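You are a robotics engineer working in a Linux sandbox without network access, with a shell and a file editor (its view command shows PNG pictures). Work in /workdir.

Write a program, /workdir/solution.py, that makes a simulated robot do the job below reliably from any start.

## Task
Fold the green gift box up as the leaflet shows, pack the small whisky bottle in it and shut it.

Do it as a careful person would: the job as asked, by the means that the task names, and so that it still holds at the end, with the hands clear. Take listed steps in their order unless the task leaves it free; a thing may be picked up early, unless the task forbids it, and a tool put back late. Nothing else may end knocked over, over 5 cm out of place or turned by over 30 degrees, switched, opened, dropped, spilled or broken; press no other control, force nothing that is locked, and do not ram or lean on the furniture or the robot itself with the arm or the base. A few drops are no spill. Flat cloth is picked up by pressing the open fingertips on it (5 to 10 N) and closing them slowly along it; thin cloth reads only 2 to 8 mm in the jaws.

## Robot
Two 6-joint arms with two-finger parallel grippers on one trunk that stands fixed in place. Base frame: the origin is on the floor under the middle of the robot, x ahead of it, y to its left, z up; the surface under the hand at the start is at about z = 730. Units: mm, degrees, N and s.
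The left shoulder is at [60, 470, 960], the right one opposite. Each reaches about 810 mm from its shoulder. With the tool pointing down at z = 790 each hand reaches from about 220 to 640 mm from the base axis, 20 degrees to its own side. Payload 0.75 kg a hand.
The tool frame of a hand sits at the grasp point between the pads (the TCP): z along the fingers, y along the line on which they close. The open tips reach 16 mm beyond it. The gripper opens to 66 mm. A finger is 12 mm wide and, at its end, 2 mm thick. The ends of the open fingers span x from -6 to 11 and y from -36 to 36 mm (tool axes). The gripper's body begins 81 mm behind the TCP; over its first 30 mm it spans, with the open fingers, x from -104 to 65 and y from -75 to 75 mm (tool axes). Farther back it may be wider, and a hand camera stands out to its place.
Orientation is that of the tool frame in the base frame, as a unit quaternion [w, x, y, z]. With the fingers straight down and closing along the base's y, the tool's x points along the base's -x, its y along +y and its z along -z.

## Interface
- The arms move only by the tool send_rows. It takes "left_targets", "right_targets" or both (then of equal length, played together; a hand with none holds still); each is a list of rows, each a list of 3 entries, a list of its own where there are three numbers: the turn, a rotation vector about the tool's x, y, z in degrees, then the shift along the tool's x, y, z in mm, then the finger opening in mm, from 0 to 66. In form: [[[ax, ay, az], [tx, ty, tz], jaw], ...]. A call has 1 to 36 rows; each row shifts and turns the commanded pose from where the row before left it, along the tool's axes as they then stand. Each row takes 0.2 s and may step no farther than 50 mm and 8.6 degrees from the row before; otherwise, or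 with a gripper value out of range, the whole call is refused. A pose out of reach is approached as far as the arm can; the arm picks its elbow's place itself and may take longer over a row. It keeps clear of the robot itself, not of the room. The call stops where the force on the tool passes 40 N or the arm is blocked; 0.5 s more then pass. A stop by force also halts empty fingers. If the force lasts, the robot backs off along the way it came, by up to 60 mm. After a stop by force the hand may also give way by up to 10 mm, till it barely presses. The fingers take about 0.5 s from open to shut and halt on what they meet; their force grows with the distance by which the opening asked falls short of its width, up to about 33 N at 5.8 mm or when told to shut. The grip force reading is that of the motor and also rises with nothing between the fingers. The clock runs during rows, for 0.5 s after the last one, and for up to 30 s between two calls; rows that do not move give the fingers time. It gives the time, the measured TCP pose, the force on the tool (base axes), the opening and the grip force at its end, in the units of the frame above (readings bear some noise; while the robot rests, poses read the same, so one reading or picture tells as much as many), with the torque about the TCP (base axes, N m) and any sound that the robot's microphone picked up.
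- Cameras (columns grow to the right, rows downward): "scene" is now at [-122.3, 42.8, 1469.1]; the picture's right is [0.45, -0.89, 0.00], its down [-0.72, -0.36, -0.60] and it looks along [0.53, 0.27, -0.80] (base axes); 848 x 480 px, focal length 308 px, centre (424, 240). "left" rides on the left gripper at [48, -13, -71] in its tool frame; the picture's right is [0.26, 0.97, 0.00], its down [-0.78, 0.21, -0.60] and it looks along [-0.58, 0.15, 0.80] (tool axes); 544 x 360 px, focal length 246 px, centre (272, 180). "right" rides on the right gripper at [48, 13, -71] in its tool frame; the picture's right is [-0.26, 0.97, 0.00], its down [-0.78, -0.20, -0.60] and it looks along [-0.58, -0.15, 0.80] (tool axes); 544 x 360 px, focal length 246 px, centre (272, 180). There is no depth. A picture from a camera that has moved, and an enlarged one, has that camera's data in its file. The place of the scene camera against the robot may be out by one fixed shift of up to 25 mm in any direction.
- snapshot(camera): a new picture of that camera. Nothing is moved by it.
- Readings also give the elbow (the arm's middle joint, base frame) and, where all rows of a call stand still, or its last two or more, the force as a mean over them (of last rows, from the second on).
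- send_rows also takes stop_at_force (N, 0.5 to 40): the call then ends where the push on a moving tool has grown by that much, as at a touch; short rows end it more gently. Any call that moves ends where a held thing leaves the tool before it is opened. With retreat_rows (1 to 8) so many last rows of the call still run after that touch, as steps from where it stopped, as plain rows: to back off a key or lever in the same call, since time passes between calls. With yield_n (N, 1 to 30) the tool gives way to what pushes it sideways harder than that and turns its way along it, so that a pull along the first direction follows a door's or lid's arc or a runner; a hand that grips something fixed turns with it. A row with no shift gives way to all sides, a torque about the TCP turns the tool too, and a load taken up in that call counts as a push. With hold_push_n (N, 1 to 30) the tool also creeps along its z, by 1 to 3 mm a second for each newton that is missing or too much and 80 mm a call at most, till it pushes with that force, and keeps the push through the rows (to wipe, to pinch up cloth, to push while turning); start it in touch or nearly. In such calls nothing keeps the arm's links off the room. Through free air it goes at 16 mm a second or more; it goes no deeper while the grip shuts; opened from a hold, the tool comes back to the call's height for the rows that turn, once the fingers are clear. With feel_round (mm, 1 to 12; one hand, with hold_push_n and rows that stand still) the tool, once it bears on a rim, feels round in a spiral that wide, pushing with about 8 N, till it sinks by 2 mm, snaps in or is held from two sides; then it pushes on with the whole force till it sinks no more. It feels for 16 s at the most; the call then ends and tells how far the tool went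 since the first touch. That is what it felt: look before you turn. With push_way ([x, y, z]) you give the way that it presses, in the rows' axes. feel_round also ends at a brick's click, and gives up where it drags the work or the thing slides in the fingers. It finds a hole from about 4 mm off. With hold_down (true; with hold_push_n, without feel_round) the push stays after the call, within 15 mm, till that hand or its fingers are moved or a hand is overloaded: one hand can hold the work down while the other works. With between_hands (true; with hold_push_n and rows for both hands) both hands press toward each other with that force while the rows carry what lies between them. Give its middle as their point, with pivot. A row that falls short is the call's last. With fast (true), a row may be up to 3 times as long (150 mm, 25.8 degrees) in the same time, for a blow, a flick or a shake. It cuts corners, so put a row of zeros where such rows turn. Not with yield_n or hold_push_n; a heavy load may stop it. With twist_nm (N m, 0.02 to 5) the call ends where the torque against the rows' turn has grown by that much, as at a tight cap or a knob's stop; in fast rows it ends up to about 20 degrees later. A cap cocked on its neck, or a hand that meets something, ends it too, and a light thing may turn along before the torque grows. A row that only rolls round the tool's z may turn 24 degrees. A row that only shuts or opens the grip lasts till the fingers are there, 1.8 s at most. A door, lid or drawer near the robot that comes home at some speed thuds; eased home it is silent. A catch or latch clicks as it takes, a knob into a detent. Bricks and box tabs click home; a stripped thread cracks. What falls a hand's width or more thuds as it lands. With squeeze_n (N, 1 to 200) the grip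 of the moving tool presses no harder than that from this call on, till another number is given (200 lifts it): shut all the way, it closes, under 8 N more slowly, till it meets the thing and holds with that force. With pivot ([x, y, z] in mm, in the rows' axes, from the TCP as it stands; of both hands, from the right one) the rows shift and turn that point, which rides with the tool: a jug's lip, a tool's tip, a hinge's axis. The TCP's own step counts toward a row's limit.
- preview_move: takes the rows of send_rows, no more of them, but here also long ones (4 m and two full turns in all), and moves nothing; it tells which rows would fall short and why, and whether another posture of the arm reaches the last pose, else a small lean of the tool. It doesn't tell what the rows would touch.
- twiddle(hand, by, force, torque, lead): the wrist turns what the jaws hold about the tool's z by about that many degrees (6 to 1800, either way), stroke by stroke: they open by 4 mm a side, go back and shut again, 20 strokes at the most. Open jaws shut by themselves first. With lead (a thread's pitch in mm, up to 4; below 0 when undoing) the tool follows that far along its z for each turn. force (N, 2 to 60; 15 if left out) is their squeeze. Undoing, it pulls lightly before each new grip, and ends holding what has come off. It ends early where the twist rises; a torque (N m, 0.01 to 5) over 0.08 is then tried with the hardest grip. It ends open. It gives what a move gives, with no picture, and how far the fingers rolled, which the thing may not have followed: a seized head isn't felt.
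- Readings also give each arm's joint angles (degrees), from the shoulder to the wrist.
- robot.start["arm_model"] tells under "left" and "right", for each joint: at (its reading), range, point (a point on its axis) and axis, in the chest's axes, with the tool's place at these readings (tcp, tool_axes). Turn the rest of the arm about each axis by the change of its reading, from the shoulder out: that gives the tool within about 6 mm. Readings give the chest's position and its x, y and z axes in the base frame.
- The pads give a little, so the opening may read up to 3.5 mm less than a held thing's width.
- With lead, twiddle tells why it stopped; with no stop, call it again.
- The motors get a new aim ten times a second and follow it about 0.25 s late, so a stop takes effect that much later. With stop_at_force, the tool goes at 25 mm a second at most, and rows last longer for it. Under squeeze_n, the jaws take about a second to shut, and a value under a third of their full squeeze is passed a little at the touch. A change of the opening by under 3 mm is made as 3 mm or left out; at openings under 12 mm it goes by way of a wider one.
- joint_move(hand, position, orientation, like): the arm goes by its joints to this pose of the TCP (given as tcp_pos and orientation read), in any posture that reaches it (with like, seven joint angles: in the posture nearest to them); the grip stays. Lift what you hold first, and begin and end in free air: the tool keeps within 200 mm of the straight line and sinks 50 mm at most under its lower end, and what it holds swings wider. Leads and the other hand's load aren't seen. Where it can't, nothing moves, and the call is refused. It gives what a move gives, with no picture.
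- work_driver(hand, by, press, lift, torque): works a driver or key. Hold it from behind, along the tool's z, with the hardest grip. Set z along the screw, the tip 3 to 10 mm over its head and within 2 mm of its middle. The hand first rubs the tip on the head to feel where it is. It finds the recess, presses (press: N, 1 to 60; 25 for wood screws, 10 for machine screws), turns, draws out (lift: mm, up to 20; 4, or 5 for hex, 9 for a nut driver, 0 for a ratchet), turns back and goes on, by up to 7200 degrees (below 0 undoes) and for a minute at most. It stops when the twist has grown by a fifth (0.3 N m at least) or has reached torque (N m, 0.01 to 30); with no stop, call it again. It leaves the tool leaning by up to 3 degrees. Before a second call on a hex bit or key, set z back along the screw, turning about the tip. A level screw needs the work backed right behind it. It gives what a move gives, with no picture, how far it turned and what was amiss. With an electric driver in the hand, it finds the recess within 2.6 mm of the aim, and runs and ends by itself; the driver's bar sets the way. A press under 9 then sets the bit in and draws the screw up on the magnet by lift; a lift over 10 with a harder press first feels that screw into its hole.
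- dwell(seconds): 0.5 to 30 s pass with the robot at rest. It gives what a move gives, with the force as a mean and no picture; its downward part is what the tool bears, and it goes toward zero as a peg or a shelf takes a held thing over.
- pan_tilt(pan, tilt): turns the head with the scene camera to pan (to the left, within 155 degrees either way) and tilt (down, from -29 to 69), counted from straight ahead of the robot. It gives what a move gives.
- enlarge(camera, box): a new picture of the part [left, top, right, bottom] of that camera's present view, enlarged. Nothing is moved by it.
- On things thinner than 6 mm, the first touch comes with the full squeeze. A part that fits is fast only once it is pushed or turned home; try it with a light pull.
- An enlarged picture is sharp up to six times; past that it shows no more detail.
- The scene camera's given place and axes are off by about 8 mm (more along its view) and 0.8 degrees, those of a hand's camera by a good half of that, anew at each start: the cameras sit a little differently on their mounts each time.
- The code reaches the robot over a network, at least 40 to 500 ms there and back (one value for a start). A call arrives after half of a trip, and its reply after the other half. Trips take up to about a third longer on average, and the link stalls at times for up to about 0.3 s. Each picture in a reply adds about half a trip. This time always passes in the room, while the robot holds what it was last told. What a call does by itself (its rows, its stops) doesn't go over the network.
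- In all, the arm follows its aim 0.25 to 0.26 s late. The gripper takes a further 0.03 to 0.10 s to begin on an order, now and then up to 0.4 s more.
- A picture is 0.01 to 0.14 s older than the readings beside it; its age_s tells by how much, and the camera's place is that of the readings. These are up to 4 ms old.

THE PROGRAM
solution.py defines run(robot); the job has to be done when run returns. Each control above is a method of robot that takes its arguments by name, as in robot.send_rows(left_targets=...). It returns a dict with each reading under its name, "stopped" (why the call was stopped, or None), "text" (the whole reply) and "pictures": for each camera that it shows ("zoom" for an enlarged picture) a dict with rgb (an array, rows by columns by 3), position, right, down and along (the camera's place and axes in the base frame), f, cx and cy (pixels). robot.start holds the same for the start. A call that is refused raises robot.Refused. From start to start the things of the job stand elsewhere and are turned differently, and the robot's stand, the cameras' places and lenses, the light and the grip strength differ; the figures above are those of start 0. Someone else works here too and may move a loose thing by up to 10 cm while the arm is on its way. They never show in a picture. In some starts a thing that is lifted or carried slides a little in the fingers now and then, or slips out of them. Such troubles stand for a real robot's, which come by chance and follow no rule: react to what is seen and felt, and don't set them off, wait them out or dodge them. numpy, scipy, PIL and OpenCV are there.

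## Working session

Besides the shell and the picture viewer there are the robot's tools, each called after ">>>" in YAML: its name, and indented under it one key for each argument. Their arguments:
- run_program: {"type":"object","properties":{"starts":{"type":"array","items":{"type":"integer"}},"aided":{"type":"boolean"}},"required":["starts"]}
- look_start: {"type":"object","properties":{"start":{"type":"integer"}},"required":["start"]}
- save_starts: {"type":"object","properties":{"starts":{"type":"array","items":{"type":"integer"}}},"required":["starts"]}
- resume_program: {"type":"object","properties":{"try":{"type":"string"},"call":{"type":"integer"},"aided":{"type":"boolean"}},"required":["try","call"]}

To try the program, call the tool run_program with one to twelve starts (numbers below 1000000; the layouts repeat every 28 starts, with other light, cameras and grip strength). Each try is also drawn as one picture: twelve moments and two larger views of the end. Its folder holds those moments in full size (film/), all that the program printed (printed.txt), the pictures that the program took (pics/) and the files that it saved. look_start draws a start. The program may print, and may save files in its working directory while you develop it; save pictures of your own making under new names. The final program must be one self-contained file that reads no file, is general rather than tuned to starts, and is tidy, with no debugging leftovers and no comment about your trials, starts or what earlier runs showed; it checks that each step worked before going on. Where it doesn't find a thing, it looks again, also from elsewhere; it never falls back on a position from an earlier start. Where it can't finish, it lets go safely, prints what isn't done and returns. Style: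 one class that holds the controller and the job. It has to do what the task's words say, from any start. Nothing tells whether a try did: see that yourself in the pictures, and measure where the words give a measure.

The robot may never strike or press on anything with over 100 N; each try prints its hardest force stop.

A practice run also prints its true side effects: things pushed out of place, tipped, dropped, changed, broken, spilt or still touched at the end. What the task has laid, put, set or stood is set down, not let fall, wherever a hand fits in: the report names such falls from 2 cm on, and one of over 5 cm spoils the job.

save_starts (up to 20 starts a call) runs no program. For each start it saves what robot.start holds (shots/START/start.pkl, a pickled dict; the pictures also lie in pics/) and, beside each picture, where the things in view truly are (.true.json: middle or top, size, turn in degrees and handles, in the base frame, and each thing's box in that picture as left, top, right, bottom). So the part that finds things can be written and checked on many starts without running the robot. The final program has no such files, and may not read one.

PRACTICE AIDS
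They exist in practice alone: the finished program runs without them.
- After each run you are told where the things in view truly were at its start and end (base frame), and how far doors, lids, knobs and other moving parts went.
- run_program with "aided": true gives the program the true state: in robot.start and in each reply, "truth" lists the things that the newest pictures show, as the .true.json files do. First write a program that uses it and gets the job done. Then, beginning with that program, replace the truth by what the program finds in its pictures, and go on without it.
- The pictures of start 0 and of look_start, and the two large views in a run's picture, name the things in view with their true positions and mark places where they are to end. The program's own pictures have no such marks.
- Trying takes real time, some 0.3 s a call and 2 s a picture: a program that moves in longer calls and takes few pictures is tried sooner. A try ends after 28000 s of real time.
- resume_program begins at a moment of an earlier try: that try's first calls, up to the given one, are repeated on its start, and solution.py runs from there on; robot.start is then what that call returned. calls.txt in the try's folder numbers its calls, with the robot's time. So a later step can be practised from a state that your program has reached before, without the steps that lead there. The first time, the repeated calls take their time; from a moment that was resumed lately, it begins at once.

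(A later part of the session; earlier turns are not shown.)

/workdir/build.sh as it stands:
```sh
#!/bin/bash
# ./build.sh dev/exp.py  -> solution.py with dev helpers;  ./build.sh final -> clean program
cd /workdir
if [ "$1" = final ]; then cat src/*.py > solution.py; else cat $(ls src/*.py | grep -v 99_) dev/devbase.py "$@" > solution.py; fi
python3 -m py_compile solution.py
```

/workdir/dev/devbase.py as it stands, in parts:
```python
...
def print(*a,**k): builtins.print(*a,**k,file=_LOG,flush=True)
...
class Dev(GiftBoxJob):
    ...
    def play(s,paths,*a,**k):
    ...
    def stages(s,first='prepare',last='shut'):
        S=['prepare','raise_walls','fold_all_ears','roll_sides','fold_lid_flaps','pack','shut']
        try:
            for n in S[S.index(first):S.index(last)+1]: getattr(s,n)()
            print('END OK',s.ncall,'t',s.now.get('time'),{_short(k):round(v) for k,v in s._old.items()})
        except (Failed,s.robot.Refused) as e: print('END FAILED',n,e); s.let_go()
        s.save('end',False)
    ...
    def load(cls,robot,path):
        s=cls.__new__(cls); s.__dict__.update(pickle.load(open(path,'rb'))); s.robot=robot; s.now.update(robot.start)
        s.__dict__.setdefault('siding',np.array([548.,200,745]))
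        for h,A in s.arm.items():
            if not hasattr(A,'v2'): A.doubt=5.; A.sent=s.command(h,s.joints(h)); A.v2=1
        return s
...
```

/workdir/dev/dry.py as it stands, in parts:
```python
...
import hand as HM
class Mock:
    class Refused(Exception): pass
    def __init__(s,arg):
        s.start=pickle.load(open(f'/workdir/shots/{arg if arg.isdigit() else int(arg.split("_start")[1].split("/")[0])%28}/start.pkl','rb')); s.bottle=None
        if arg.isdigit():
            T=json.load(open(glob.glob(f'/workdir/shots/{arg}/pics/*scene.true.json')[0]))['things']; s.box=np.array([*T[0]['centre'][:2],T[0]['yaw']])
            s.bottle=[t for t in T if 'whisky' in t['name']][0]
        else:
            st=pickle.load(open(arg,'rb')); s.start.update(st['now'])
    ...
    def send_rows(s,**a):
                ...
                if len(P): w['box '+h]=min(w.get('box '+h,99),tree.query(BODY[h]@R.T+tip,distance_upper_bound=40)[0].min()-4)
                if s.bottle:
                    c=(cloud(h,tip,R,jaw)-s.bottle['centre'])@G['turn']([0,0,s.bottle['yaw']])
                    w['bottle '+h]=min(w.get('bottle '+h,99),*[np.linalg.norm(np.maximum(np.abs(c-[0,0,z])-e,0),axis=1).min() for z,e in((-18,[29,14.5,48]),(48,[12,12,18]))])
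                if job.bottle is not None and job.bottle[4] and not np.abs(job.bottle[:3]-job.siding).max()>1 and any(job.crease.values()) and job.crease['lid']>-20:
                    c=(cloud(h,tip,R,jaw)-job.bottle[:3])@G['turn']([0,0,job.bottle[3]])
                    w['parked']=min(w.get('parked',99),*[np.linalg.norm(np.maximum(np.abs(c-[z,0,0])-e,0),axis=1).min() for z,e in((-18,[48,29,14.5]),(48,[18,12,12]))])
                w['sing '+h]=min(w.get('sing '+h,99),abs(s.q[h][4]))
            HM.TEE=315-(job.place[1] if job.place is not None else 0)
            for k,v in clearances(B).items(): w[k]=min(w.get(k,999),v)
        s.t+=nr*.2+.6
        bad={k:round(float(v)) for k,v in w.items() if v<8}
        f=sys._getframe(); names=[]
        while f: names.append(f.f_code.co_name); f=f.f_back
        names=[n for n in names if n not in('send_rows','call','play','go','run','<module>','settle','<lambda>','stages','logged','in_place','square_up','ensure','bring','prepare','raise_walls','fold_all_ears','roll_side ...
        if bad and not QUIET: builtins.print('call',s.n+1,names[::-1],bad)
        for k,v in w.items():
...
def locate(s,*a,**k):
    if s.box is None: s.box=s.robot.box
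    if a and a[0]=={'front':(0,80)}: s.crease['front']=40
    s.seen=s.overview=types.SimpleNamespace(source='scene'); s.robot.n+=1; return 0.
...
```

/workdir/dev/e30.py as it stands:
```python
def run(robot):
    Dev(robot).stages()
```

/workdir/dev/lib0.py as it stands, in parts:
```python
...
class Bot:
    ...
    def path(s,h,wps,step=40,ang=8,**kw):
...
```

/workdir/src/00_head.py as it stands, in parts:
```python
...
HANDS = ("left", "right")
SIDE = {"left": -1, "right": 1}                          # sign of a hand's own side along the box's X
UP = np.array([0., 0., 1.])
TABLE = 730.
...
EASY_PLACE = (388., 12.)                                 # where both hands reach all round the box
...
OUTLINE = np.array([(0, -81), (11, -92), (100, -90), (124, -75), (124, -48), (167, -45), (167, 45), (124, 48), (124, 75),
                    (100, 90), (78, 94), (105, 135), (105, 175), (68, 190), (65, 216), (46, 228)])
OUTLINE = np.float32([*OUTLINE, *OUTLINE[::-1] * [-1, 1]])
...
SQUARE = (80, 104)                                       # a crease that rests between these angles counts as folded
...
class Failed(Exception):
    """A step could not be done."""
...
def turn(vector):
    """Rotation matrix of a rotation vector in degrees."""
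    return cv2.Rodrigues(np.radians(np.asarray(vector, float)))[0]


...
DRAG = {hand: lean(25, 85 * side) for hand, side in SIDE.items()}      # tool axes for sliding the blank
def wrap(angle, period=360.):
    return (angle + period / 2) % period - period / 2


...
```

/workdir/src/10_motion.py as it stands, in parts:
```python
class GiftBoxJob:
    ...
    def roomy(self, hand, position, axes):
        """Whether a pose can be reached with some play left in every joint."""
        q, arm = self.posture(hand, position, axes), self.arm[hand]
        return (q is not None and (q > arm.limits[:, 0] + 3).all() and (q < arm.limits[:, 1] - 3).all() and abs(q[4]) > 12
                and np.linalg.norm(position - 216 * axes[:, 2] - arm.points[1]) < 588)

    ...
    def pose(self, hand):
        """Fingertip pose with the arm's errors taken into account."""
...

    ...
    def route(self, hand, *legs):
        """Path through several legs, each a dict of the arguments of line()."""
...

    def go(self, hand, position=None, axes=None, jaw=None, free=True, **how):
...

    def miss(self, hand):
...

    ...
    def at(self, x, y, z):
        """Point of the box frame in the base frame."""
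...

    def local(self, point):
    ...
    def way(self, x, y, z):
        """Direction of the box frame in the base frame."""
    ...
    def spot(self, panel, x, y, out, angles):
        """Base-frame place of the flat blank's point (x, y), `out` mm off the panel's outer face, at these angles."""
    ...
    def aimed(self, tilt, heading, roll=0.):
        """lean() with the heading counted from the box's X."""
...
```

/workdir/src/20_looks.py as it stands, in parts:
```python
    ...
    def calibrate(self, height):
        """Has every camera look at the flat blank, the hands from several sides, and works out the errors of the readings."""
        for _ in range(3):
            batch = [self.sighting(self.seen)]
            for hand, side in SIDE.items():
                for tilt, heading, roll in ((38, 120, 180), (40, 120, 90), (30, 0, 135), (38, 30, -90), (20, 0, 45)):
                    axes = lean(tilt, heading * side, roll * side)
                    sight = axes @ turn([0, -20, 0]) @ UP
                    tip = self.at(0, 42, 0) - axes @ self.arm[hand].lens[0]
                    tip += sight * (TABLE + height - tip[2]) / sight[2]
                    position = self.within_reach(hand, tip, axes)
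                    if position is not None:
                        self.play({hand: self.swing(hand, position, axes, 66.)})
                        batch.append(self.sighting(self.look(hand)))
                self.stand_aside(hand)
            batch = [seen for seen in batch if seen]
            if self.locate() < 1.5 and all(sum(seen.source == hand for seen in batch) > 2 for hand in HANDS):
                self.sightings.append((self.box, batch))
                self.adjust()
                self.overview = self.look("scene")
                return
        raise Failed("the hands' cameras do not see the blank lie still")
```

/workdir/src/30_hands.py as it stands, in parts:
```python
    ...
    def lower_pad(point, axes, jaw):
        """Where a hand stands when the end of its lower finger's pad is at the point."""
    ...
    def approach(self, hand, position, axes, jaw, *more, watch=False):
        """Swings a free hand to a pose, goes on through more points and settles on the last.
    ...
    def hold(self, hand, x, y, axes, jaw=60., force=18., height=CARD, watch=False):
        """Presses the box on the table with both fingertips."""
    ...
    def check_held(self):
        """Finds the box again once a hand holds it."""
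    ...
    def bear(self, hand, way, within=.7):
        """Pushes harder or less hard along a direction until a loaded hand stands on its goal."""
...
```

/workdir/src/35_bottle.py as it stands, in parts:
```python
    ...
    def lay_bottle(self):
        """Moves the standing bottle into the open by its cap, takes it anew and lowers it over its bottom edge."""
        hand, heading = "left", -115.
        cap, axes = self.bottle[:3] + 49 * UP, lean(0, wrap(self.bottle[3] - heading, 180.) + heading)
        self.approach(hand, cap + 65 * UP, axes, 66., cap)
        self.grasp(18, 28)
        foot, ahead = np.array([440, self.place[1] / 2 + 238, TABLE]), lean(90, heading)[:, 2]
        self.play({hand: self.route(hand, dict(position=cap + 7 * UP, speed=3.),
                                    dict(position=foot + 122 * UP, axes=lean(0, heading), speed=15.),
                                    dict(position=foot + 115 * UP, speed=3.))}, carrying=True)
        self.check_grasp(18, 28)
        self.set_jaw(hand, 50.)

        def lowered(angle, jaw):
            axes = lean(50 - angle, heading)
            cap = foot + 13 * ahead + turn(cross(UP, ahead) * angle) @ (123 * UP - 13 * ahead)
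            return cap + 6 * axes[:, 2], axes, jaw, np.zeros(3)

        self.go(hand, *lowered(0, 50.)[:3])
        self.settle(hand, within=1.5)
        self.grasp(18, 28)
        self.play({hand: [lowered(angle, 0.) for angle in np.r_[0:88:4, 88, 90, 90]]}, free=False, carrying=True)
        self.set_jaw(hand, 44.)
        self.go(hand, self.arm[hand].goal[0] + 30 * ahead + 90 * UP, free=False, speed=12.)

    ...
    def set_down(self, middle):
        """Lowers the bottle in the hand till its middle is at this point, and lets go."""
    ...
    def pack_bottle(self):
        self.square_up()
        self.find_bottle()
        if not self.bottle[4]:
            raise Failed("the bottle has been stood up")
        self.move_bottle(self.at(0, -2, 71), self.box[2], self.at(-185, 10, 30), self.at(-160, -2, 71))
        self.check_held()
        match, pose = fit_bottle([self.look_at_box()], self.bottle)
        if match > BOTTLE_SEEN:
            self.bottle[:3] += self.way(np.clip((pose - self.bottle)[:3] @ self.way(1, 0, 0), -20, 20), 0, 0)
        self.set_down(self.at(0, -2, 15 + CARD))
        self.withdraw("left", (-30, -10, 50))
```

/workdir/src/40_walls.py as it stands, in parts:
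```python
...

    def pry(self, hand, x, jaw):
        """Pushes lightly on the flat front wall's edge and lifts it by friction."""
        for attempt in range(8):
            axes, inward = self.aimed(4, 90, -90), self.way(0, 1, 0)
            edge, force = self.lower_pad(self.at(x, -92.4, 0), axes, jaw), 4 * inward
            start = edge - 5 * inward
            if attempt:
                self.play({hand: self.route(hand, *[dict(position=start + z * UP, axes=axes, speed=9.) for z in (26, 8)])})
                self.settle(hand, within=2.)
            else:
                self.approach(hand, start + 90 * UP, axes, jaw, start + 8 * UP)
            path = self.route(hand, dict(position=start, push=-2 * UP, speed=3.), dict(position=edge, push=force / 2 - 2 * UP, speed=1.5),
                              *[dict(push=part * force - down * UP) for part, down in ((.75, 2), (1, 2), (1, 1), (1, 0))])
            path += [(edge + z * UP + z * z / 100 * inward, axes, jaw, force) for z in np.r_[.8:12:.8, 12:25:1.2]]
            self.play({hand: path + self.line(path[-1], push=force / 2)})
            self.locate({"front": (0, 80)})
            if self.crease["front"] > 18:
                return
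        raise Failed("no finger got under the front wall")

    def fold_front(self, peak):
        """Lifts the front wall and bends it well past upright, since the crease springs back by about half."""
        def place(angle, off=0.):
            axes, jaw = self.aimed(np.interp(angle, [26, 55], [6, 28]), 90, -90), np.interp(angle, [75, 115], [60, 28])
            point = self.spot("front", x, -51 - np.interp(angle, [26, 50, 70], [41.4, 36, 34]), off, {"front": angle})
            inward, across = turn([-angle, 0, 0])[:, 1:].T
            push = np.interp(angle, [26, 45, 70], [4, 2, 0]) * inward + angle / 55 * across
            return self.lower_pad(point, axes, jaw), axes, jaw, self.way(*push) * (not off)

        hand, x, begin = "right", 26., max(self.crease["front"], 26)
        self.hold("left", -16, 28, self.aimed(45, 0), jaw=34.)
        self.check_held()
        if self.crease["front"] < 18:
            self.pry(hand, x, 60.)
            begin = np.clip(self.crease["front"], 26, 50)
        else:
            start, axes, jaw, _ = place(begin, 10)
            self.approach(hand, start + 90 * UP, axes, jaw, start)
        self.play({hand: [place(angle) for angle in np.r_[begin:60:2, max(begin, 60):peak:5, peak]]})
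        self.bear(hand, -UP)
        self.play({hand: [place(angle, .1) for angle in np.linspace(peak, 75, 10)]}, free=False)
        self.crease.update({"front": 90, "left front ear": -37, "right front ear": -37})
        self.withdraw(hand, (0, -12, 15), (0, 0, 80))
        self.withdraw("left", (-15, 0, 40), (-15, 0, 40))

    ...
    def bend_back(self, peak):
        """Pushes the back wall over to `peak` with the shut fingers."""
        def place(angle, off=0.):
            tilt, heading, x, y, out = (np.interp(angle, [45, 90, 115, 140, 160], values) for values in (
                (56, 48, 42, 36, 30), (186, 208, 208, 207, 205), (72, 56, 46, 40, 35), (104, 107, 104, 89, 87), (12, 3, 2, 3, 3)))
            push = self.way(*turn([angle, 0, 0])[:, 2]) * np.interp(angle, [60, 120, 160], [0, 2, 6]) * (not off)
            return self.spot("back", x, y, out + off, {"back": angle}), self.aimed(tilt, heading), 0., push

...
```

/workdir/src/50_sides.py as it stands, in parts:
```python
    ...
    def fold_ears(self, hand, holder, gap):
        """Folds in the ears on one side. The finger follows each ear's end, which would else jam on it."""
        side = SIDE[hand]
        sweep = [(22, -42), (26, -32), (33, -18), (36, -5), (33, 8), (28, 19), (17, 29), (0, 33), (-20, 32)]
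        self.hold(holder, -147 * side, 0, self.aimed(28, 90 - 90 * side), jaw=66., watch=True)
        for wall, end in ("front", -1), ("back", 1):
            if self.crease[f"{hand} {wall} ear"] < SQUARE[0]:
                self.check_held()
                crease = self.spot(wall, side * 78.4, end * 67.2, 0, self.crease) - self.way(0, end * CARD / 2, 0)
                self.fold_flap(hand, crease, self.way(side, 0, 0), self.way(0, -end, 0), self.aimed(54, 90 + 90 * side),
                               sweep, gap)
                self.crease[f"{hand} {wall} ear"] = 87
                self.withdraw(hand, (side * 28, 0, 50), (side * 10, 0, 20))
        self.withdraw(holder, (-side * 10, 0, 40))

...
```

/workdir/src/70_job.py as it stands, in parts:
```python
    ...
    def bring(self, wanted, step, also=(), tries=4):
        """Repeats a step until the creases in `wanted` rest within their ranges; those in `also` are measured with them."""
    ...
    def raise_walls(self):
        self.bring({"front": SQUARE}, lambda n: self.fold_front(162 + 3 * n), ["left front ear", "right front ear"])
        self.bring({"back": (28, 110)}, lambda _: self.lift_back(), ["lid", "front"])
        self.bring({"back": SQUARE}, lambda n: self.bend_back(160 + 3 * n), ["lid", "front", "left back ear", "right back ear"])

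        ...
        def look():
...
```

```bash
cd /workdir && grep -h "END" runs/056_start*/log.txt | cut -c1-330; cat dev/hand.py dev/stubs.py; for s in 18 27 7; do echo "--- $s"; sed -n '1,/== placing/p' runs/056_start$s/log.txt | cut -c1-200; done; sed -n 30,75p runs/056_start18/calls.txt | cut -c1-100 | awk '{print $1,$2,$3,$4}' | paste -sd' '
```

```text
END OK 567 t 1258.8 {'rw': 92, 'tuck': 91, 'rbe': 89, 'lid': 89, 'ri': 91, 'back': 91, 'rt': 88, 'ro': 89, 'lw': 90, 'li': 91, 'lt': 88, 'lfe': 89, 'rfe': 89, 'lo': 89, 'lbe': 89, 'front': 89}
END FAILED roll_sides the right side wall did not come right
END FAILED roll_sides the right side wall did not come right
END FAILED raise_walls front did not come right
END OK 567 t 1435.3 {'rbe': 89, 'rw': 92, 'ri': 83, 'rt': 96, 'ro': 89, 'lid': 91, 'back': 91, 'tuck': 89, 'rfe': 89, 'li': 91, 'lt': 88, 'lo': 89, 'lbe': 89, 'front': 89, 'lfe': 89, 'lw': 94}
END FAILED roll_sides the right side wall did not come right
END FAILED prepare the bottle is not to be seen
END OK 478 t 1036.2 {'rw': 89, 'tuck': 92, 'lid': 88, 'rbe': 89, 'lfe': 89, 'back': 92, 'lw': 90, 'ro': 89, 'rt': 89, 'ri': 90, 'lbe': 89, 'rfe': 89, 'lo': 89, 'lt': 92, 'front': 89, 'li': 87}
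import numpy as np
from scipy.spatial import cKDTree
def _box(x0,x1,y0,y1,z0,z1,st=9):
    g=[np.linspace(a,b,int(np.ceil((b-a)/st))+1) for a,b in((x0,x1),(y0,y1),(z0,z1))]; P=np.stack(np.meshgrid(*g),-1).reshape(-1,3)
    return P[((P==[x0,y0,z0])|(P==[x1,y1,z1])).any(1)]
BODY={h:np.r_[_box(-32,32,-75,75,-125,-97),_box(-35,30,-35,35,-216,-125),_box(32,65,s*13-15,s*13+15,-125,-85),_box(-104,-35,-22,22,-158,-112)] for h,s in(('left',-1),('right',1))}
def fingers(jaw,d0=0):
    P=[]
    for d in np.arange(d0,98,5.):
        w=min(6+d*.345,30); t=min(1.8+d*.345,26)
        for x in np.linspace(-w,w,int(w/4)+2):
            for y in(0,t): P+=[(x,jaw/2+y,-d),(x,-jaw/2-y,-d)]
    return np.array(P)
def cloud(h,tip,R,jaw,d0=0): return np.r_[fingers(jaw,d0),BODY[h]]@R.T+tip
def clearances(B):
    o={};C={}
    for h,(tip,R,jaw,pts) in B.items():
        C[h]=cloud(h,tip,R,jaw); b=BODY[h]@R.T+tip
        o['table '+h]=b[:,2].min()-730
        c=C[h]; o['plate '+h]=np.hypot(np.maximum(c[:,0]-187,0),np.maximum(np.maximum(c[:,2]-835,0),0)).min()
        o['tees '+h]=np.hypot(np.maximum(c[:,1]+TEE,0),np.maximum(c[:,2]-785,0)).min()
    o['hands']=cKDTree(C['left']).query(C['right'],distance_upper_bound=60)[0].min()
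    for h,g in(('left','right'),('right','left')):
        F=np.linspace(B[h][3][2],B[h][0]-216*B[h][1][:,2],20); o['fore '+h]=cKDTree(F).query(C[g])[0].min()-45
    return o
TEE=315
def _fb(s):
    if s.bottle is None: b=s.robot.bottle; s.bottle=np.r_[b['centre'],b['yaw']+90,0]
    s.robot.bottle=None
    ax=G['lean'](0,-90); s.play({'left':s.swing('left',s.within_reach('left',np.r_[s.bottle[:2],925]+45*ax[:,0],ax),ax,66.)})
D.find_bottle=_fb; D.check_still=lambda s:None; D.check_grasp=lambda s,a,b:None
_lay=D.lay_bottle
def _l(s): _lay(s); s.bottle=np.r_[np.array([440,s.place[1]+225,745])+79*G['lean'](90,-115)[:,2],-115,90]
D.lay_bottle=_l
G['work_spot']=lambda v,b:np.array(eval(os.environ.get('SPOT','392,15')),float)
G['fit_bottle']=lambda v,p:(1,p)
--- 18
#4 box [341.9  65.5 -51.6] err [-35.2  16.8  -0.5] |  (2 looks)
#28 box [343.   64.7 -51.2] err [-34.1  15.9  -0.2] |  
#52 box [342.8  64.8 -51.3] err [-34.2  16.1  -0.2] |  
cal [379.9  46.1 -51.3] [11] rms max 0.7 [0.6, 0.3, -0.4, 0.4, -2.1, 2.5] [-0.1, 0.2, -0.4, -0.7, 1.0, 2.2]
#57 bottle [444.1 264.  796.  142.6   0. ] true (440.0, 269.0, 796.0, 50.0, 0) 
#57 == laying the bottle by 0
#70 bottle [402.5 200.  745.  246.   90. ] true (398.0, 203.0, 745.0, -23.0, 90) 
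#81 bottle [562.  299.  745.  269.7  90. ] true (556.0, 304.0, 744.0, 1.0, 90) 
#83 box [379.8  46.  -51.4] err [ 2.7 -2.8 -0.3] |  
#83 == placing the box 0
--- 27
#4 box [ 405.4 -189.    26.7] err [-25.6 -23.2   1.2] |  (2 looks)
#28 box [ 407.6 -188.6   26.6] err [-23.4 -22.7   1.1] |  
#52 box [ 405.4 -189.1   26.7] err [-25.5 -23.2   1.2] |  
#76 box [ 405.5 -189.    26.7] err [-25.4 -23.2   1.2] |  
cal [ 430.5 -167.1   25.4] [11] rms max 0.9 [-0.0, -0.0, -0.3, 0.6, -0.5, 1.4] [-0.4, 0.1, 0.1, 0.8, 0.2, -1.7]
#84 bottle [455.3 106.3 796.  161.1   0. ] true (455.0, 108.0, 796.0, 71.0, 0) (7 calls)
#84 == laying the bottle by 0
#101 bottle [405.  150.1 745.  245.3  90. ] true (405.0, 153.0, 744.0, 155.0, 90) 
#113 bottle [553.4 200.4 745.  270.7  90. ] true (556.0, 204.0, 744.0, -180.0, 90) 
#115 box [ 430.4 -167.1   25.4] err [-0.5 -1.2 -0. ] |  
#115 == placing the box 0
--- 7
#4 box [ 391.9 -145.8  -25.1] err [-1.6 16.5 -0.3] |  (2 looks)
#28 box [ 391.9 -145.8  -25.1] err [-1.6 16.5 -0.3] |  
cal [ 388.8 -159.7  -24.6] [11] rms max 1.2 [0.1, 0.0, 0.1, -0.0, 1.7, -1.0] [-0.0, -0.1, -0.1, 1.6, 0.9, 1.5]
#33 bottle [393.6 106.3 796.   92.    0. ] true (400.0, 105.0, 796.0, 4.0, 0) 
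#33 == laying the bottle by 0
laying the bottle by: the bottle is not in the hand
END FAILED prepare the bottle is not to be seen
30 81.7 s snapshot 31 86.1 s send_rows 32 86.4 s snapshot 33 94.1 s send_rows 34 94.4 s snapshot 35 99.2 s send_rows 36 99.6 s snapshot 37 105.4 s send_rows 38 105.7 s snapshot 39 111.1 s send_rows 40 115.5 s send_rows 41 115.8 s snapshot 42 120.4 s send_rows 43 120.7 s snapshot 44 129.0 s send_rows 45 130.8 s send_rows 46 131.1 s snapshot 47 136.3 s send_rows 48 136.6 s snapshot 49 142.2 s send_rows 50 142.5 s snapshot 51 147.9 s send_rows 52 148.2 s enlarge 53 149.3 s snapshot 54 149.8 s snapshot 55 152.9 s send_rows 56 153.2 s enlarge 57 153.7 s snapshot 58 158.4 s send_rows 59 160.0 s send_rows 60 164.6 s send_rows 61 166.2 s send_rows 62 168.8 s send_rows 63 170.4 s send_rows 64 176.2 s send_rows 65 177.8 s send_rows 66 180.6 s send_rows 67 180.9 s snapshot 68 184.2 s send_rows 69 184.5 s enlarge 70 184.9 s snapshot 71 188.6 s send_rows 72 190.6 s send_rows 73 192.2 s send_rows 74 196.7 s send_rows 75 198.5 s send_rows
```

```bash
cd /workdir && cp -r src bak/src_058 && cat > /tmp/ed.py <<'EOF'
import sys; sys.path.insert(0,'dev'); from sub import sub
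s=open('src/40_walls.py').read()
a=s.index('    def pry('); b=s.index('        self.bear(hand, -UP)')
new='''    def pry(self, hand, x, jaw):
        """Works a fingertip in under the flat front wall, and leaves it at x.

        Friction lifts the edge a little and the crease keeps it so; the leaning pad, rubbed along it, then wedges under."""
        def place(y, z, push=0., down=0., tilt=4., along=32., speed=3.):
            axes = self.aimed(tilt, 90, -90)
            return dict(position=self.lower_pad(self.at(x + along, y - 92.4, z), axes, jaw), axes=axes,
                        push=self.way(0, push, -down), speed=speed)

        touch = [place(-5, 0, 0, 2), place(0, 0, 1.5, 2, speed=1.5), place(0, 0, 2.2, 2), place(0, 0, 3, 2)]
        self.approach(hand, place(-5, 90)["position"], touch[0]["axes"], jaw, place(-5, 8)["position"])
        self.play({hand: self.route(hand, *touch)})
        low = self.pose(hand)[0][2]
        for z in range(1, 10):
            if self.pose(hand)[0][2] < low + 1.3:
                self.go(hand, **place(0, z, 3))
        rub = [place(part, part, 3, 1.5, min(4 + 26 * part, 17), 32 * (1 - part)) for part in np.linspace(0, 1, 17)]
        self.play({hand: self.route(hand, place(-5, 1.5), *touch, *rub)})
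        if self.miss(hand) @ self.way(0, 1, 0) > 8:
            raise Failed("the finger has slid over the front wall")

    def fold_front(self, peak):
        """Lifts the front wall and bends it well past upright, since the crease springs back by about half."""
        def place(angle, off=0.):
            tilt, jaw = np.interp(angle, [20, 55], [17, 28]), np.interp(angle, [75, 115], [60, 28])
            axes, lap = self.aimed(tilt, 90, -90), np.interp(angle, [5, 70], [3, 7.4]) * turn([-max(angle, 90 - tilt), 0, 0])[:, 1]
            point = self.spot("front", x, -92.4, off, {"front": angle}) + self.way(*lap)
            push = [0, np.interp(angle, [20, 70], [3, 0]), 0] + angle / 55 * turn([-angle, 0, 0])[:, 2]
            return self.lower_pad(point, axes, jaw), axes, jaw, self.way(*push) * (not off)

        hand, x, begin = "right", 26., max(self.crease["front"], 6)
        self.hold("left", -16, 28, self.aimed(45, 0), jaw=34.)
        self.check_held()
        if begin < 12:
            self.pry(hand, x, 60.)
        else:
            start, axes, jaw, _ = place(begin, .1)
            self.approach(hand, start + self.way(0, -8, 90), axes, jaw, start + self.way(0, -8, 0))
        self.play({hand: [place(angle) for angle in np.r_[begin:60:3, max(begin, 60):peak:5, peak]]})
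'''
open('src/40_walls.py','w').write(s[:a]+new+s[b:])
sub('40','np.interp(angle, [60, 120, 160], [0, 2, 6])','np.interp(angle, [60, 120, 160], [0, 2, 7])')
sub('70','self.fold_front(162 + 3 * n), ["left front ear", "right front ear"])','self.fold_front(min(165 + 2 * n, 170)), ["left front ear", "right front ear"], tries=7)',
 'self.bring({"back": SQUARE}, lambda n: self.bend_back(160 + 3 * n)','self.bring({"back": (89, 104)}, lambda n: self.bend_back(171 + 3 * n)')
sub('20','self.locate() < 1.5 and','self.locate() < 6 and')
sub('50','[(22, -42), (26, -32), (33, -18),','[(15, -49), (16, -39), (24, -31), (33, -18),')
sub('dev/hand.py',"    o['hands']=","        o['post '+h]=np.linalg.norm([np.maximum(POST-c[:,1],0),np.maximum(c[:,2]-776,0),np.maximum(350-c[:,0],0)],axis=0).min()\n    o['hands']=")
sub('dev/dry.py',"HM.TEE=315-(job.place[1] if job.place is not None else 0)","HM.TEE=349-GAP; HM.POST=349+GAP","class Mock:","GAP=float(os.environ.get('GAP',15))\nclass Mock:")
EOF
python3 /tmp/ed.py && ./build.sh dev/e30.py && (for c in "358,-111 -111 7" "400,-111 -111 7" "400,-90 -111 7" "358,89 89 9" "400,89 89 18"; do set -- $c; echo "== $c"; SPOT=$1 GAP=$2 LIM=8 timeout 280 python3 dev/dry.py -q $3; done) 2>&1 | cut -c1-600
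```

```text
== 358,-111 -111 7
7  FAILED prepare laying the bottle by did calls 69 time 153 {}
== 400,-111 -111 7
7  FAILED prepare laying the bottle by did calls 69 time 153 {}
== 400,-90 -111 7
7  FAILED prepare laying the bottle by did calls 69 time 154 {}
== 358,89 89 9
9 ok calls 325 time 777 {'plate right': (2, 'fold_front', 116), 'hands': (5, 'fold_front', 118), 'box left': (-3, 'fold_wing', 252), 'box right': (-3, 'fold_tuck', 289)}
== 400,89 89 18
18 ok calls 298 time 724 {'hands': (5, 'fold_front', 99), 'box left': (-3, 'fold_wing', 225), 'box right': (-3, 'fold_tuck', 262)}
```

```bash
cd /workdir && python3 - <<'EOF'
import sys; sys.path.insert(0,'dev'); from sub import sub
sub('70','np.array([max(self.place[0] + 165, 548), self.place[1] + 228, TABLE + 15])','np.array([550, max(self.place[1] + 228, 150), TABLE + 15])',
 '        self.place = np.array(EASY_PLACE)\n','        self.place[1] = np.clip(self.place[1], -60, EASY_PLACE[1])\n')
EOF
./build.sh dev/e30.py && (for c in "358,-111 -111 7" "400,-111 -111 7" "400,-90 -111 7" "400,-75 -61 2" ; do set -- $c; echo "== $c"; SPOT=$1 GAP=$2 LIM=8 timeout 280 python3 dev/dry.py -q $3; grep -E "^[a-z].*: " /tmp/dry/log.txt | sort | uniq -c; done) 2>&1 | cut -c1-600
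```

```text
== 358,-111 -111 7
7  FAILED prepare laying the bottle by did calls 69 time 153 {}
      4 laying the bottle by: the left hand cannot reach [384.  63. 743.]
== 400,-111 -111 7
7  FAILED prepare laying the bottle by did calls 69 time 153 {}
      4 laying the bottle by: the left hand cannot reach [384.  63. 743.]
== 400,-90 -111 7
7  FAILED prepare laying the bottle by did calls 69 time 154 {}
      4 laying the bottle by: the left hand cannot reach [384.  73. 738.]
== 400,-75 -61 2
2  FAILED shut lid did not come right calls 317 time 740 {'hands': (5, 'fold_front', 106), 'box left': (-3, 'fold_wing', 232), 'box right': (-3, 'fold_tuck', 269), 'parked': (5, 'fold_ears', 177)}
      4 lid: the left hand cannot reach [458. -34. 791.]
      1 packing the bottle: the left hand cannot reach [386. -39. 791.]
```

```bash
cd /workdir && python3 - <<'EOF'
import sys; sys.path.insert(0,'dev'); from sub import sub
sub('70','np.clip(self.place[1], -60, EASY_PLACE[1])','min(EASY_PLACE[1], EASY_PLACE[1] + self.place[1] / 4)')
sub('35','np.array([440, self.place[1] / 2 + 238, TABLE])','np.array([405, self.place[1] / 2 + 238, TABLE])','self.at(-185, 10, 30)','self.at(-170, 10, 30)')
sub('dev/stubs.py','[440,s.place[1]+225,745]','[405,s.place[1]/2+238,745]')
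EOF
./build.sh dev/e30.py && (for c in "358,-111 -111 7" "400,-111 -111 7" "400,-90 -111 7" "400,89 89 9" ; do set -- $c; echo "== $c"; SPOT=$1 GAP=$2 LIM=12 timeout 280 python3 dev/dry.py -q $3; grep -E "^[a-z].*: " /tmp/dry/log.txt | sort | uniq -c; done) 2>&1 | cut -c1-600
```

```text
== 358,-111 -111 7
7 ok calls 306 time 743 {'plate right': (2, 'fold_front', 97), 'hands': (5, 'fold_front', 99), 'box left': (-3, 'fold_wing', 233), 'box right': (-3, 'fold_tuck', 270), 'table right': (12, 'roll_side', 194), 'sing right': (8, 'roll_side', 194), 'table left': (12, 'roll_side', 212)}
== 400,-111 -111 7
7  FAILED prepare placing the box did not  calls 166 time 363 {}
      9 placing the box: the left hand cannot reach [482. -48. 736.]
== 400,-90 -111 7
7 ok calls 305 time 736 {'hands': (5, 'fold_front', 106), 'box left': (-3, 'fold_wing', 232), 'box right': (-3, 'fold_tuck', 269), 'parked': (9, 'fold_ears', 177), 'table right': (12, 'roll_side', 193), 'sing right': (10, 'roll_side', 193), 'post left': (7, 'roll_side', 208), 'table left': (12, 'roll_side', 211)}
== 400,89 89 9
9 ok calls 317 time 763 {'hands': (5, 'fold_front', 118), 'box left': (-3, 'fold_wing', 244), 'box right': (-3, 'fold_tuck', 281), 'parked': (5, 'fold_ears', 189), 'table right': (12, 'roll_side', 205), 'table left': (12, 'roll_side', 223), 'sing left': (10, 'roll_side', 223)}
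```

```bash
cd /workdir && python3 - <<'EOF'
import sys; sys.path.insert(0,'dev'); from sub import sub
sub('05','(-40, -338), (100, -338), (240, -80), (240, 90), (205, 310), (-40, 330)','(-40, -342), (100, -342), (240, -80), (240, 90), (205, 342), (-40, 342)','(y > -40) & (y < 70)','(y > -106) & (y < 85)')
sub('30','''        middle, spin = self.at(0, 42, 0), wrap(-90 - self.box[2])
''','''        def fits(hand, point):
            ends = point, middle + shift + turn([0, 0, spin]) @ (point - middle)
            return (cv2.pointPolygonTest(OUTLINE, self.local(point)[:2].tolist(), True) > 16
                    and all(self.roomy(hand, end, DRAG[hand]) for end in ends))

        middle, spin = self.at(0, 42, 0), wrap(-90 - self.box[2])
''','''        grips = {hand: next(point for point in middle - side * spoke
                            if cv2.pointPolygonTest(OUTLINE, self.local(point)[:2].tolist(), True) > 16)
                 for hand, side in SIDE.items()}
        if np.linalg.norm(shift) < 45 and abs(spin) > 3 and all(self.roomy(hand, grips[hand], DRAG[hand]) for hand in HANDS):
''','''        grips = {hand: point for hand, side in SIDE.items() for point in middle - side * spoke if fits(hand, point)}
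        if np.linalg.norm(shift) < 45 and abs(spin) > 3 and len(grips) == 2:
''','''np.outer(range(135, 0, -5), turn([0, 0, -spin / 2])[:, 1])          # near the middle, fingers would slip''',
'''np.outer(range(20, 140, 5), turn([0, 0, -spin / 2])[:, 1])          # the outermost grips slip least''',
'''        hand = "left" if self.box[1] > EASY_PLACE[1] else "right"
''','''        hand = min(HANDS, key=lambda hand: (hand not in self.latched and self.crease[f"{hand} outer"] > 25,
                                            SIDE[hand] * (self.box[1] - EASY_PLACE[1])))      # not past a raised side flap
''')
sub('35','''        self.check_held()
        match''','''        try:
            self.check_held()
        except Failed:
            self.set_down(self.siding)
            raise
        match''')
EOF
cat > dev/e42.py <<'EOF'
def run(robot):
    j=Dev.load(robot,'/workdir/runs/056_start2/state_117.pkl'); j.overview=j.look('scene')
    j.VERBOSE=('fold_front','bend_back','fold_ears','roll_side'); j.stages('raise_walls','roll_sides')
EOF
./build.sh dev/e30.py; SPOT=400,-105 GAP=-111 LIM=8 python3 dev/dry.py -q 7 | cut -c1-500;  ./build.sh dev/e42.py; GAP=-61 LIM=8 python3 dev/dry.py -q runs/056_start2/state_117.pkl | cut -c1-500
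```

```text
7  FAILED prepare placing the box did not  calls 112 time 229 {}
6_start2/state_117.pkl ok calls 127 time 319 {'hands': (5, 'fold_front', 12), 'box left': (5, 'lift_back', 28), 'plate right': (5, 'fold_ears', 55), 'box right': (6, 'fold_ears', 63), 'post left': (0, 'roll_side', 114)}
```

```bash
cd /workdir && python3 - <<'EOF'
import sys; sys.path.insert(0,'dev'); from sub import sub
sub('50','[(15, -49), (16, -39), (24, -31), (33, -18),','[(16, -45), (17, -38), (24, -31), (33, -18),')
EOF
./build.sh dev/e30.py; SPOT=400,-105 GAP=-111 LIM=8 python3 dev/dry.py -q 7 | cut -c1-500; cat /tmp/dry/log.txt | tail -22; cd /tmp/dry; python3 - <<'EOF'
import pickle,re,sys,types
for n in re.findall(r'#(\d+) == placing',open('log.txt').read()): print(n,pickle.load(open(f'state_{n}.pkl','rb'))['box'].round(1))
EOF
cd /workdir; ./build.sh dev/e42.py
```

```text
7  FAILED prepare placing the box did not  calls 112 time 229 {}
#16 == laying the bottle by 0
#35 == placing the box 0
#41 == placing the box 1
#47 == placing the box 2
#53 == placing the box 3
#59 == placing the box 4
#65 == placing the box 5
#71 == placing the box 6
#77 == placing the box 7
#83 == placing the box 8
END FAILED prepare placing the box did not come right
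35 [ 394. -163.  -25.]
41 [ 424.3 -143.1  -25. ]
47 [ 424.3 -143.1  -25. ]
53 [ 424.3 -143.1  -25. ]
59 [ 424.3 -143.1  -25. ]
65 [ 424.3 -143.1  -25. ]
71 [ 424.3 -143.1  -25. ]
77 [ 424.3 -143.1  -25. ]
83 [ 424.3 -143.1  -25. ]
```

>>> resume_program:
  try: "056_start2"
  call: 117
  aided: true

```text
start 2: the program ran to its end; ended at 695 s after 190 calls; force stops 0; side effects: none; picture: runs/059_start2/film.png
truly, at the start (base frame, mm): green gift box middle [421.0, -174.0, 731.0], turned -109.0 degrees; small whisky bottle middle [451.0, 124.0, 796.0], turned 140.0 degrees; green gift box inside top [424.0, -175.0, 732.0], turned -109.0 degrees; green gift box right back ear middle [455.0, -291.0, 731.0], turned to 0.0 degrees (shut 90.0, open 0.0); green gift box right outer wall middle [388.0, -270.0, 731.0], turned to -0.0 degrees (shut 90.0, open 0.0); green gift box right wall top middle [380.0, -293.0, 731.0], turned to 0.0 degrees (shut 90.0, open 0.0); green gift box right inner wall middle [373.0, -314.0, 731.0], turned to 0.0 degrees (shut 90.0, open 0.0); green gift box right lid wing middle [530.0, -304.0, 731.0], turned to 0.0 degrees (shut 90.0, open 0.0); green gift box left front ear middle [387.0, -57.0, 731.0], turned to -0.0 degrees (shut 90.0, open 0.0); green gift box back wall middle [489.0, -197.0, 731.0], turned to -0.0 degrees (shut 90.0, open 0.0); green gift box right front ear middle [322.0, -246.0, 731.0], turned to -0.0 degrees (shut 90.0, open 0.0); green gift box lid middle [556.0, -220.0, 731.0], turned to -0.0 degrees (shut 90.0, open 0.0); green gift box left inner wall middle [469.0, -34.0, 731.0], turned to 0.0 degrees (shut 90.0, open 0.0); green gift box left wall top middle [461.0, -56.0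, 731.0], turned to 0.0 degrees (shut 90.0, open 0.0); green gift box left outer wall middle [454.0, -78.0, 731.0], turned to -0.0 degrees (shut 90.0, open 0.0); green gift box front wall middle [353.0, -151.0, 731.0], turned to 0.0 degrees (shut 90.0, open 0.0)
truly, at the end (base frame, mm): green gift box middle [395.0, -37.0, 731.0], turned -90.0 degrees; small whisky bottle middle [551.0, 197.0, 744.0], turned 179.0 degrees; green gift box inside top [399.0, -37.0, 732.0], turned -90.0 degrees; green gift box right lid wing middle [447.0, -125.0, 826.0], turned to -0.5 degrees (shut 90.0, open 0.0); green gift box right wall top middle [395.0, -116.0, 773.0], turned to 90.6 degrees (shut 90.0, open 0.0); brass finial middle [313.0, 330.0, 743.0], turned 90.0 degrees; end post middle [496.0, 305.0, 753.0], turned 90.0 degrees; green gift box tuck flap middle [448.0, -38.0, 891.0], turned to 0.0 degrees (shut 90.0, open 0.0); green gift box right outer wall middle [395.0, -118.0, 752.0], turned to 89.3 degrees (shut 90.0, open 0.0); green gift box right inner wall middle [395.0, -113.0, 753.0], turned to 88.4 degrees (shut 90.0, open 0.0); green gift box left lid wing middle [447.0, 50.0, 826.0], turned to 0.0 degrees (shut 90.0, open 0.0); brass finial middle [313.0, 400.0, 743.0], turned 90.0 degrees; green gift box lid middle [447.0, -37.0, 823.0], turned to -0.1 degrees (shut 90.0, open 0.0); end post middle [496.0, 385.0, 753.0], turned 90.0 degrees; green gift box left wall top middle [395.0, 42.0, 773.0], turned to 89.6 degrees (shut 90.0, open 0.0); green gift box left outer wall middle [395.0, 44.0, 752.0], turned to 89.3 degrees (shut 90.0, open 0.0)
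truly, parts that move: green gift box right back ear turns from 90 (shut) to 0 (open) degrees: 0 at the start, -60.8 to 159.9 on the way, 89.4 at the end; green gift box right outer wall turns from 90 (shut) to 0 (open) degrees: -0 at the start, -0.1 to 90.5 on the way, 89.3 at the end; green gift box right wall top turns from 90 (shut) to 0 (open) degrees: 0 at the start, -0.6 to 102.4 on the way, 90.6 at the end; green gift box right inner wall turns from 90 (shut) to 0 (open) degrees: 0 at the start, -0.5 to 108.2 on the way, 88.4 at the end; green gift box right lid wing turns from 90 (shut) to 0 (open) degrees: 0 at the start, -0.6 to 8.6 on the way, -0.5 at the end; green gift box left front ear turns from 90 (shut) to 0 (open) degrees: -0 at the start, -76.9 to 160 on the way, 89.4 at the end; green gift box back wall turns from 90 (shut) to 0 (open) degrees: -0 at the start, -0.2 to 163.1 on the way, 89.4 at the end; green gift box right front ear turns from 90 (shut) to 0 (open) degrees: -0 at the start, -76.9 to 159.1 on the way, 89.4 at the end
```

```bash
cd /workdir && grep -v "go press" runs/059_start2/log.txt | cut -c1-150
```

```text
#118 == front 0
#123 box [389.  -27.5 -93.5] err [1.1 0.3 0. ] |  
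#125 pry fold_front  r at [ 57.8 -64.1   2.6] miss [-0.2 -1.7  0.5] E [-0.4  3.7 -3.1] w 60.4
#126 go pry  r at [ 57.9 -61.9   3.4] miss [-0.1  0.5  0.3] E [ 0.   2.9 -0.2] w 60.4
#127 go pry  r at [ 57.4 -61.8   3.5] miss [-0.6  0.7 -0.6] E [0.7 2.5 1.3] w 60.4
#128 go pry  r at [ 57.4 -61.8   3.6] miss [-0.6  0.7 -1.5] E [1.2 2.2 2.6] w 60.4
#129 go pry  r at [ 57.4 -61.8   3.7] miss [-0.6  0.7 -2.4] E [1.6 1.9 3.8] w 60.4
#130 go pry  r at [ 57.4 -61.5   4.1] miss [-0.6  1.  -3. ] E [1.9 1.6 4.7] w 60.4
#131 pry fold_front front=5 r at [ 34.3 -61.1   9.8] miss [8.3 1.6 0.1] E [-4.7  4.6 -5.2] w 60.0
#133 fold_front front=152 lfe=-30 rfe=-30 r at [24.8 -5.9 25.1] miss [-1.2  0.1  8.1] E [ -3.4   4.  -11.5] w 27.7
#134 go bear front=162 lfe=-69 rfe=-69 r at [25.  -3.8 20. ] miss [-1.   2.2  3.1] E [-0.1  0.7 -7.8] w 27.7
#135 go bear lfe=-73 rfe=-73 r at [25.1 -3.6 19.6] miss [-0.9  2.4  2.7] E [ 0.1  0.4 -8.7] w 27.7
#136 go bear  r at [25.4 -3.5 19.1] miss [-0.6  2.5  2.1] E [ 0.2  0.2 -9.4] w 27.4
#137 go bear  r at [25.4 -3.6 18.9] miss [-0.6  2.4  1.9] E [  0.3   0.2 -10.1] w 27.4
#138 go bear  r at [25.3 -3.4 18.7] miss [-0.7  2.6  1.7] E [  0.5  -0.  -10.7] w 27.4
#139 fold_front front=94 lfe=-41 rfe=-41 r at [ 26.2 -34.6  46.7] miss [ 0.2 -0.4 -0.8] E [ 0.1 -0.1  0.6] w 60.4
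#147 box [391.1 -28.5 -93. ] err [ 0.8  0.5 -0. ] front:97/nan lfe:-42/-41 rfe:-41/-41 |  
#147 == back 0
#172 box [394.2 -28.8 -92.8] err [ 1.7  0.6 -0.2] back:46/nan lid:-6/nan front:97/nan | rw=6 
#172 == back 0
#178 box [394.3 -29.  -92.8] err [ 1.2  0.6 -0. ] |  
#183 bend_back back=149 lbe=-12 rbe=-12 rw=-1 r at [35.  20.1 20.5] miss [ 0.   4.1 10.3] E [ -4.3   0.4 -16.3] w 0.0
#184 go bear back=151 lbe=-20 rbe=-20 r at [34.9 19.8 19.1] miss [-0.1  3.7  8.9] E [ -3.6  -0.4 -17.9] w 0.0
#185 go bear back=154 lbe=-28 rbe=-28 r at [34.8 19.1 18. ] miss [-0.2  3.1  7.8] E [ -3.   -1.  -19.8] w 0.0
#186 go bear back=156 lbe=-35 rbe=-35 r at [35.  18.5 16.7] miss [-0.   2.5  6.5] E [ -2.7  -1.5 -21.7] w 0.0
#187 go bear back=159 lbe=-45 lid=-4 rbe=-45 r at [34.7 17.9 15.8] miss [-0.3  1.9  5.6] E [ -2.2  -2.1 -23.3] w 0.0
#188 go bear back=163 lbe=-61 lid=-11 rbe=-61 r at [35.  17.2 13.8] miss [-0.   1.2  3.6] E [ -1.5  -2.7 -23.8] w 0.0
#189 bend_back back=93 lbe=-33 lid=-0 rbe=-33 r at [62.3 73.7 52.1] miss [1.  0.9 0.2] E [-0.4 -0.  -0.3] w 0.0
#197 box [392. -31. -94.] err [ 1.6  0.4 -0.2] back:95/nan lid:-3/-0 front:95/nan lbe:-33/nan rbe:-34/-33 |  
#197 == right front ear and right back ear 0
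#203 box [391.8 -31.2 -94. ] err [1.6 0.3 0.2] |  
#206 fold_flap fold_ears front=90 rfe=122 r at [ 58.5 -37.3  17.8] miss [0.1 0.9 0.8] E [-0.6  0.  -0.8] w 41.8
#207 fold_flap fold_ears front=88 rfe=159 r at [ 58.3 -45.3  17. ] miss [-0.1  0.1  0. ] E [ 0.3 -0.1  0.2] w 10.3
#208 fold_flap fold_ears rfe=83 r at [100.3 -39.6  16.6] miss [-0.1 -1.5 -0.4] E [-0.3  0.5 -0.1] w 41.0
#211 box [393.8 -31.1 -93.4] err [1.7 0.3 0.2] |  
#213 fold_flap fold_ears back=88 rbe=122 r at [59.2 37.8 17.9] miss [ 0.8 -0.3  0.9] E [-1.9  1.1 -1.7] w 41.4
#214 fold_flap fold_ears back=86 rbe=160 r at [59.1 45.3 18. ] miss [ 0.7 -0.1  1. ] E [-1.7  1.  -1.7] w 10.6
#215 fold_flap fold_ears rbe=86 r at [100.8  36.9  16. ] miss [ 0.4 -1.1 -1. ] E [-0.4  0.4  0.2] w 41.4
#223 box [394.3 -32.6 -93.8] err [0.8 0.5 0.1] rfe:85/83 rbe:87/86 front:91/nan back:88/nan |  
#223 == left front ear and left back ear 0
#229 box [394.5 -32.2 -93.6] err [1.5 0.2 0.1] |  
#232 fold_flap fold_ears lfe=122 l at [-59.  -37.   16.8] miss [-0.6  2.3 -0.2] E [-1.  -1.1  0.9] w 42.2
#233 fold_flap fold_ears front=87 lfe=160 l at [-58.6 -44.7  15.7] miss [-0.2  1.9 -1.3] E [-2.2 -1.6  2.3] w 9.9
#234 fold_flap fold_ears lfe=85 l at [-100.   -39.8   15.8] miss [ 0.4 -0.5 -1.2] E [-1.3 -0.6  1.5] w 41.0
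#237 box [397.5 -32.8 -94.5] err [1.5 0.2 0. ] |  
#241 fold_flap fold_ears lbe=126 l at [-58.7  41.4  17.1] miss [-0.3  1.3  0.1] E [-0.4 -0.6  0.3] w 42.2
#242 fold_flap fold_ears lbe=164 l at [-58.   47.3  17. ] miss [ 0.4 -0.1  0.1] E [-0.3 -0.2  0.2] w 8.4
#243 fold_flap fold_ears lbe=87 l at [-100.3   40.3   15.2] miss [ 0.1  0.2 -1.8] E [-1.2 -1.   1.7] w 40.7
#251 box [397.5 -32.7 -94.5] err [0.9 0.5 0.1] lfe:87/nan lbe:88/nan front:89/nan back:89/nan |  
#251 == the right side wall 0
#256 set_jaw pinch front=89 l at [-13.6 -50.8  14.6] miss [1.4 0.4 0.8] E [-1.5 -0.7  0.6] w 0.8
#257 go roll_side front=66 l at [-14.9 -50.3  56.8] miss [ 0.1  0.8 -1. ] E [-1.5 -1.   1.5] w 0.8
#259 go roll_side  r at [160.2  -2.    3.5] miss [ 4.4  3.  -0.6] E [-3.3  0.4 -1.8] w 0.0
#260 go roll_side front=90 ri=7 ro=3 rt=7 l at [-18.4 -50.2  14.4] miss [-3.4  1.   0.6] E [ 4.8  2.1 -6.6] w 0.8
#261 roll_side rbe=90 rfe=90 ri=50 ro=90 rt=102 r at [70.6 -6.9 15.3] miss [-1.4 -1.9 -0.7] E [ 0.5  0.3 -0.4] w 27.4
#262 go roll_side  r at [71.3 -7.1 17.2] miss [-1.7 -2.1 -0.8] E [0.6 0.3 0.7] w 24.7
#263 roll_side ri=108 rt=72 r at [76.2 -4.3 18.1] miss [-1.8  0.7  0.1] E [ 1.4 -1.2  1.4] w 5.3
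  !! 264 heard: click
#264 roll_side ri=92 rt=89 r at [76.5 -4.6 10.8] miss [-1.5  0.4  1.8] E [  0.1   0.2 -11.4] w 6.1
#265 roll_side  r at [72.1 -5.9 11.2] miss [-0.9 -0.9 -0.8] E [ 0.6 -0.2  1. ] w 24.3
#268 set_jaw release  l at [-14.1 -48.6  13.2] miss [ 0.9  2.5 -0.6] E [-3.7 -2.4  3.1] w 25.8
#273 box [402.9 -32.2 -94.4] err [-10.7   2.3   9.6] ro:89/89 rt:100/88 ri:27/91 |  
#273 == the left side wall 0
#273 == placing the box 0
#279 set_jaw pinch ri=88 rt=91 r at [ 15.2 -50.4  14.2] miss [0.2 0.6 0.4] E [-0.5  0.1 -0.6] w 0.8
#280 slide_box  r at [ 14.6 -52.   14.2] miss [-0.4 -1.   0.4] E [-0.6  0.5 -0.8] w 0.8
#281 set_jaw release  r at [ 14.5 -49.9  13.8] miss [-0.5  1.1 -0. ] E [ 1.7 -1.   1.4] w 25.8
#284 box [388.1 -31.7 -91.1] err [ 3.1  0.2 -1.1] |  
#289 set_jaw pinch  r at [ 15.5 -50.6  14.3] miss [0.5 0.4 0.5] E [-1.2  0.5 -1.3] w 0.8
#290 go roll_side  r at [ 16.  -50.5  55.7] miss [ 1.   0.5 -2.1] E [ 1.  -0.7  2.1] w 0.8
#293 go roll_side  l at [-154.8   -3.5    5.1] miss [1.  1.5 1. ] E [-1.1 -0.9  0.4] w 0.0
#294 go roll_side li=5 lo=11 lt=6 r at [ 17.6 -48.6  13.8] miss [2.6 2.4 0. ] E [-2.9  0.6 -5.1] w 0.8
#295 roll_side lbe=90 lfe=90 li=49 lo=91 lt=103 l at [-70.7  -6.6  16.1] miss [ 1.3 -1.6  0.1] E [-0.   0.6 -1.4] w 27.4
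#296 go roll_side  l at [-70.   -6.7  18.1] miss [ 3.  -1.7  0.1] E [-1.1 -0.1  0.5] w 24.3
#297 roll_side li=109 lt=72 l at [-75.6  -3.8  19.6] miss [2.4 1.2 1.6] E [-1.2 -0.9  0.1] w 5.3
  !! 298 heard: click
#298 roll_side li=90 lt=91 l at [-75.8  -4.3  12.2] miss [2.2 0.7 3.2] E [  0.    0.4 -12.2] w 6.1
#299 roll_side  l at [-71.8  -4.9  13. ] miss [1.2 0.1 1. ] E [-0.3 -0.1 -0.4] w 24.3
#302 set_jaw release  r at [ 17.4 -47.6  12.3] miss [ 2.4  3.4 -1.5] E [ 0.3 -1.1  1.4] w 25.8
#307 box [396.8 -36.9 -90.1] err [ 1.8  0.6 -0.1] lo:88/nan lt:94/nan li:97/nan |  
END OK 307 t 693.5 {'ri': 88, 'rt': 91, 'ro': 89, 'rfe': 89, 'rbe': 89, 'rw': 0, 'back': 89, 'lid': 0, 'li': 89, 'lt': 90, 'lo': 89, 'lfe': 89, 'lbe':
```

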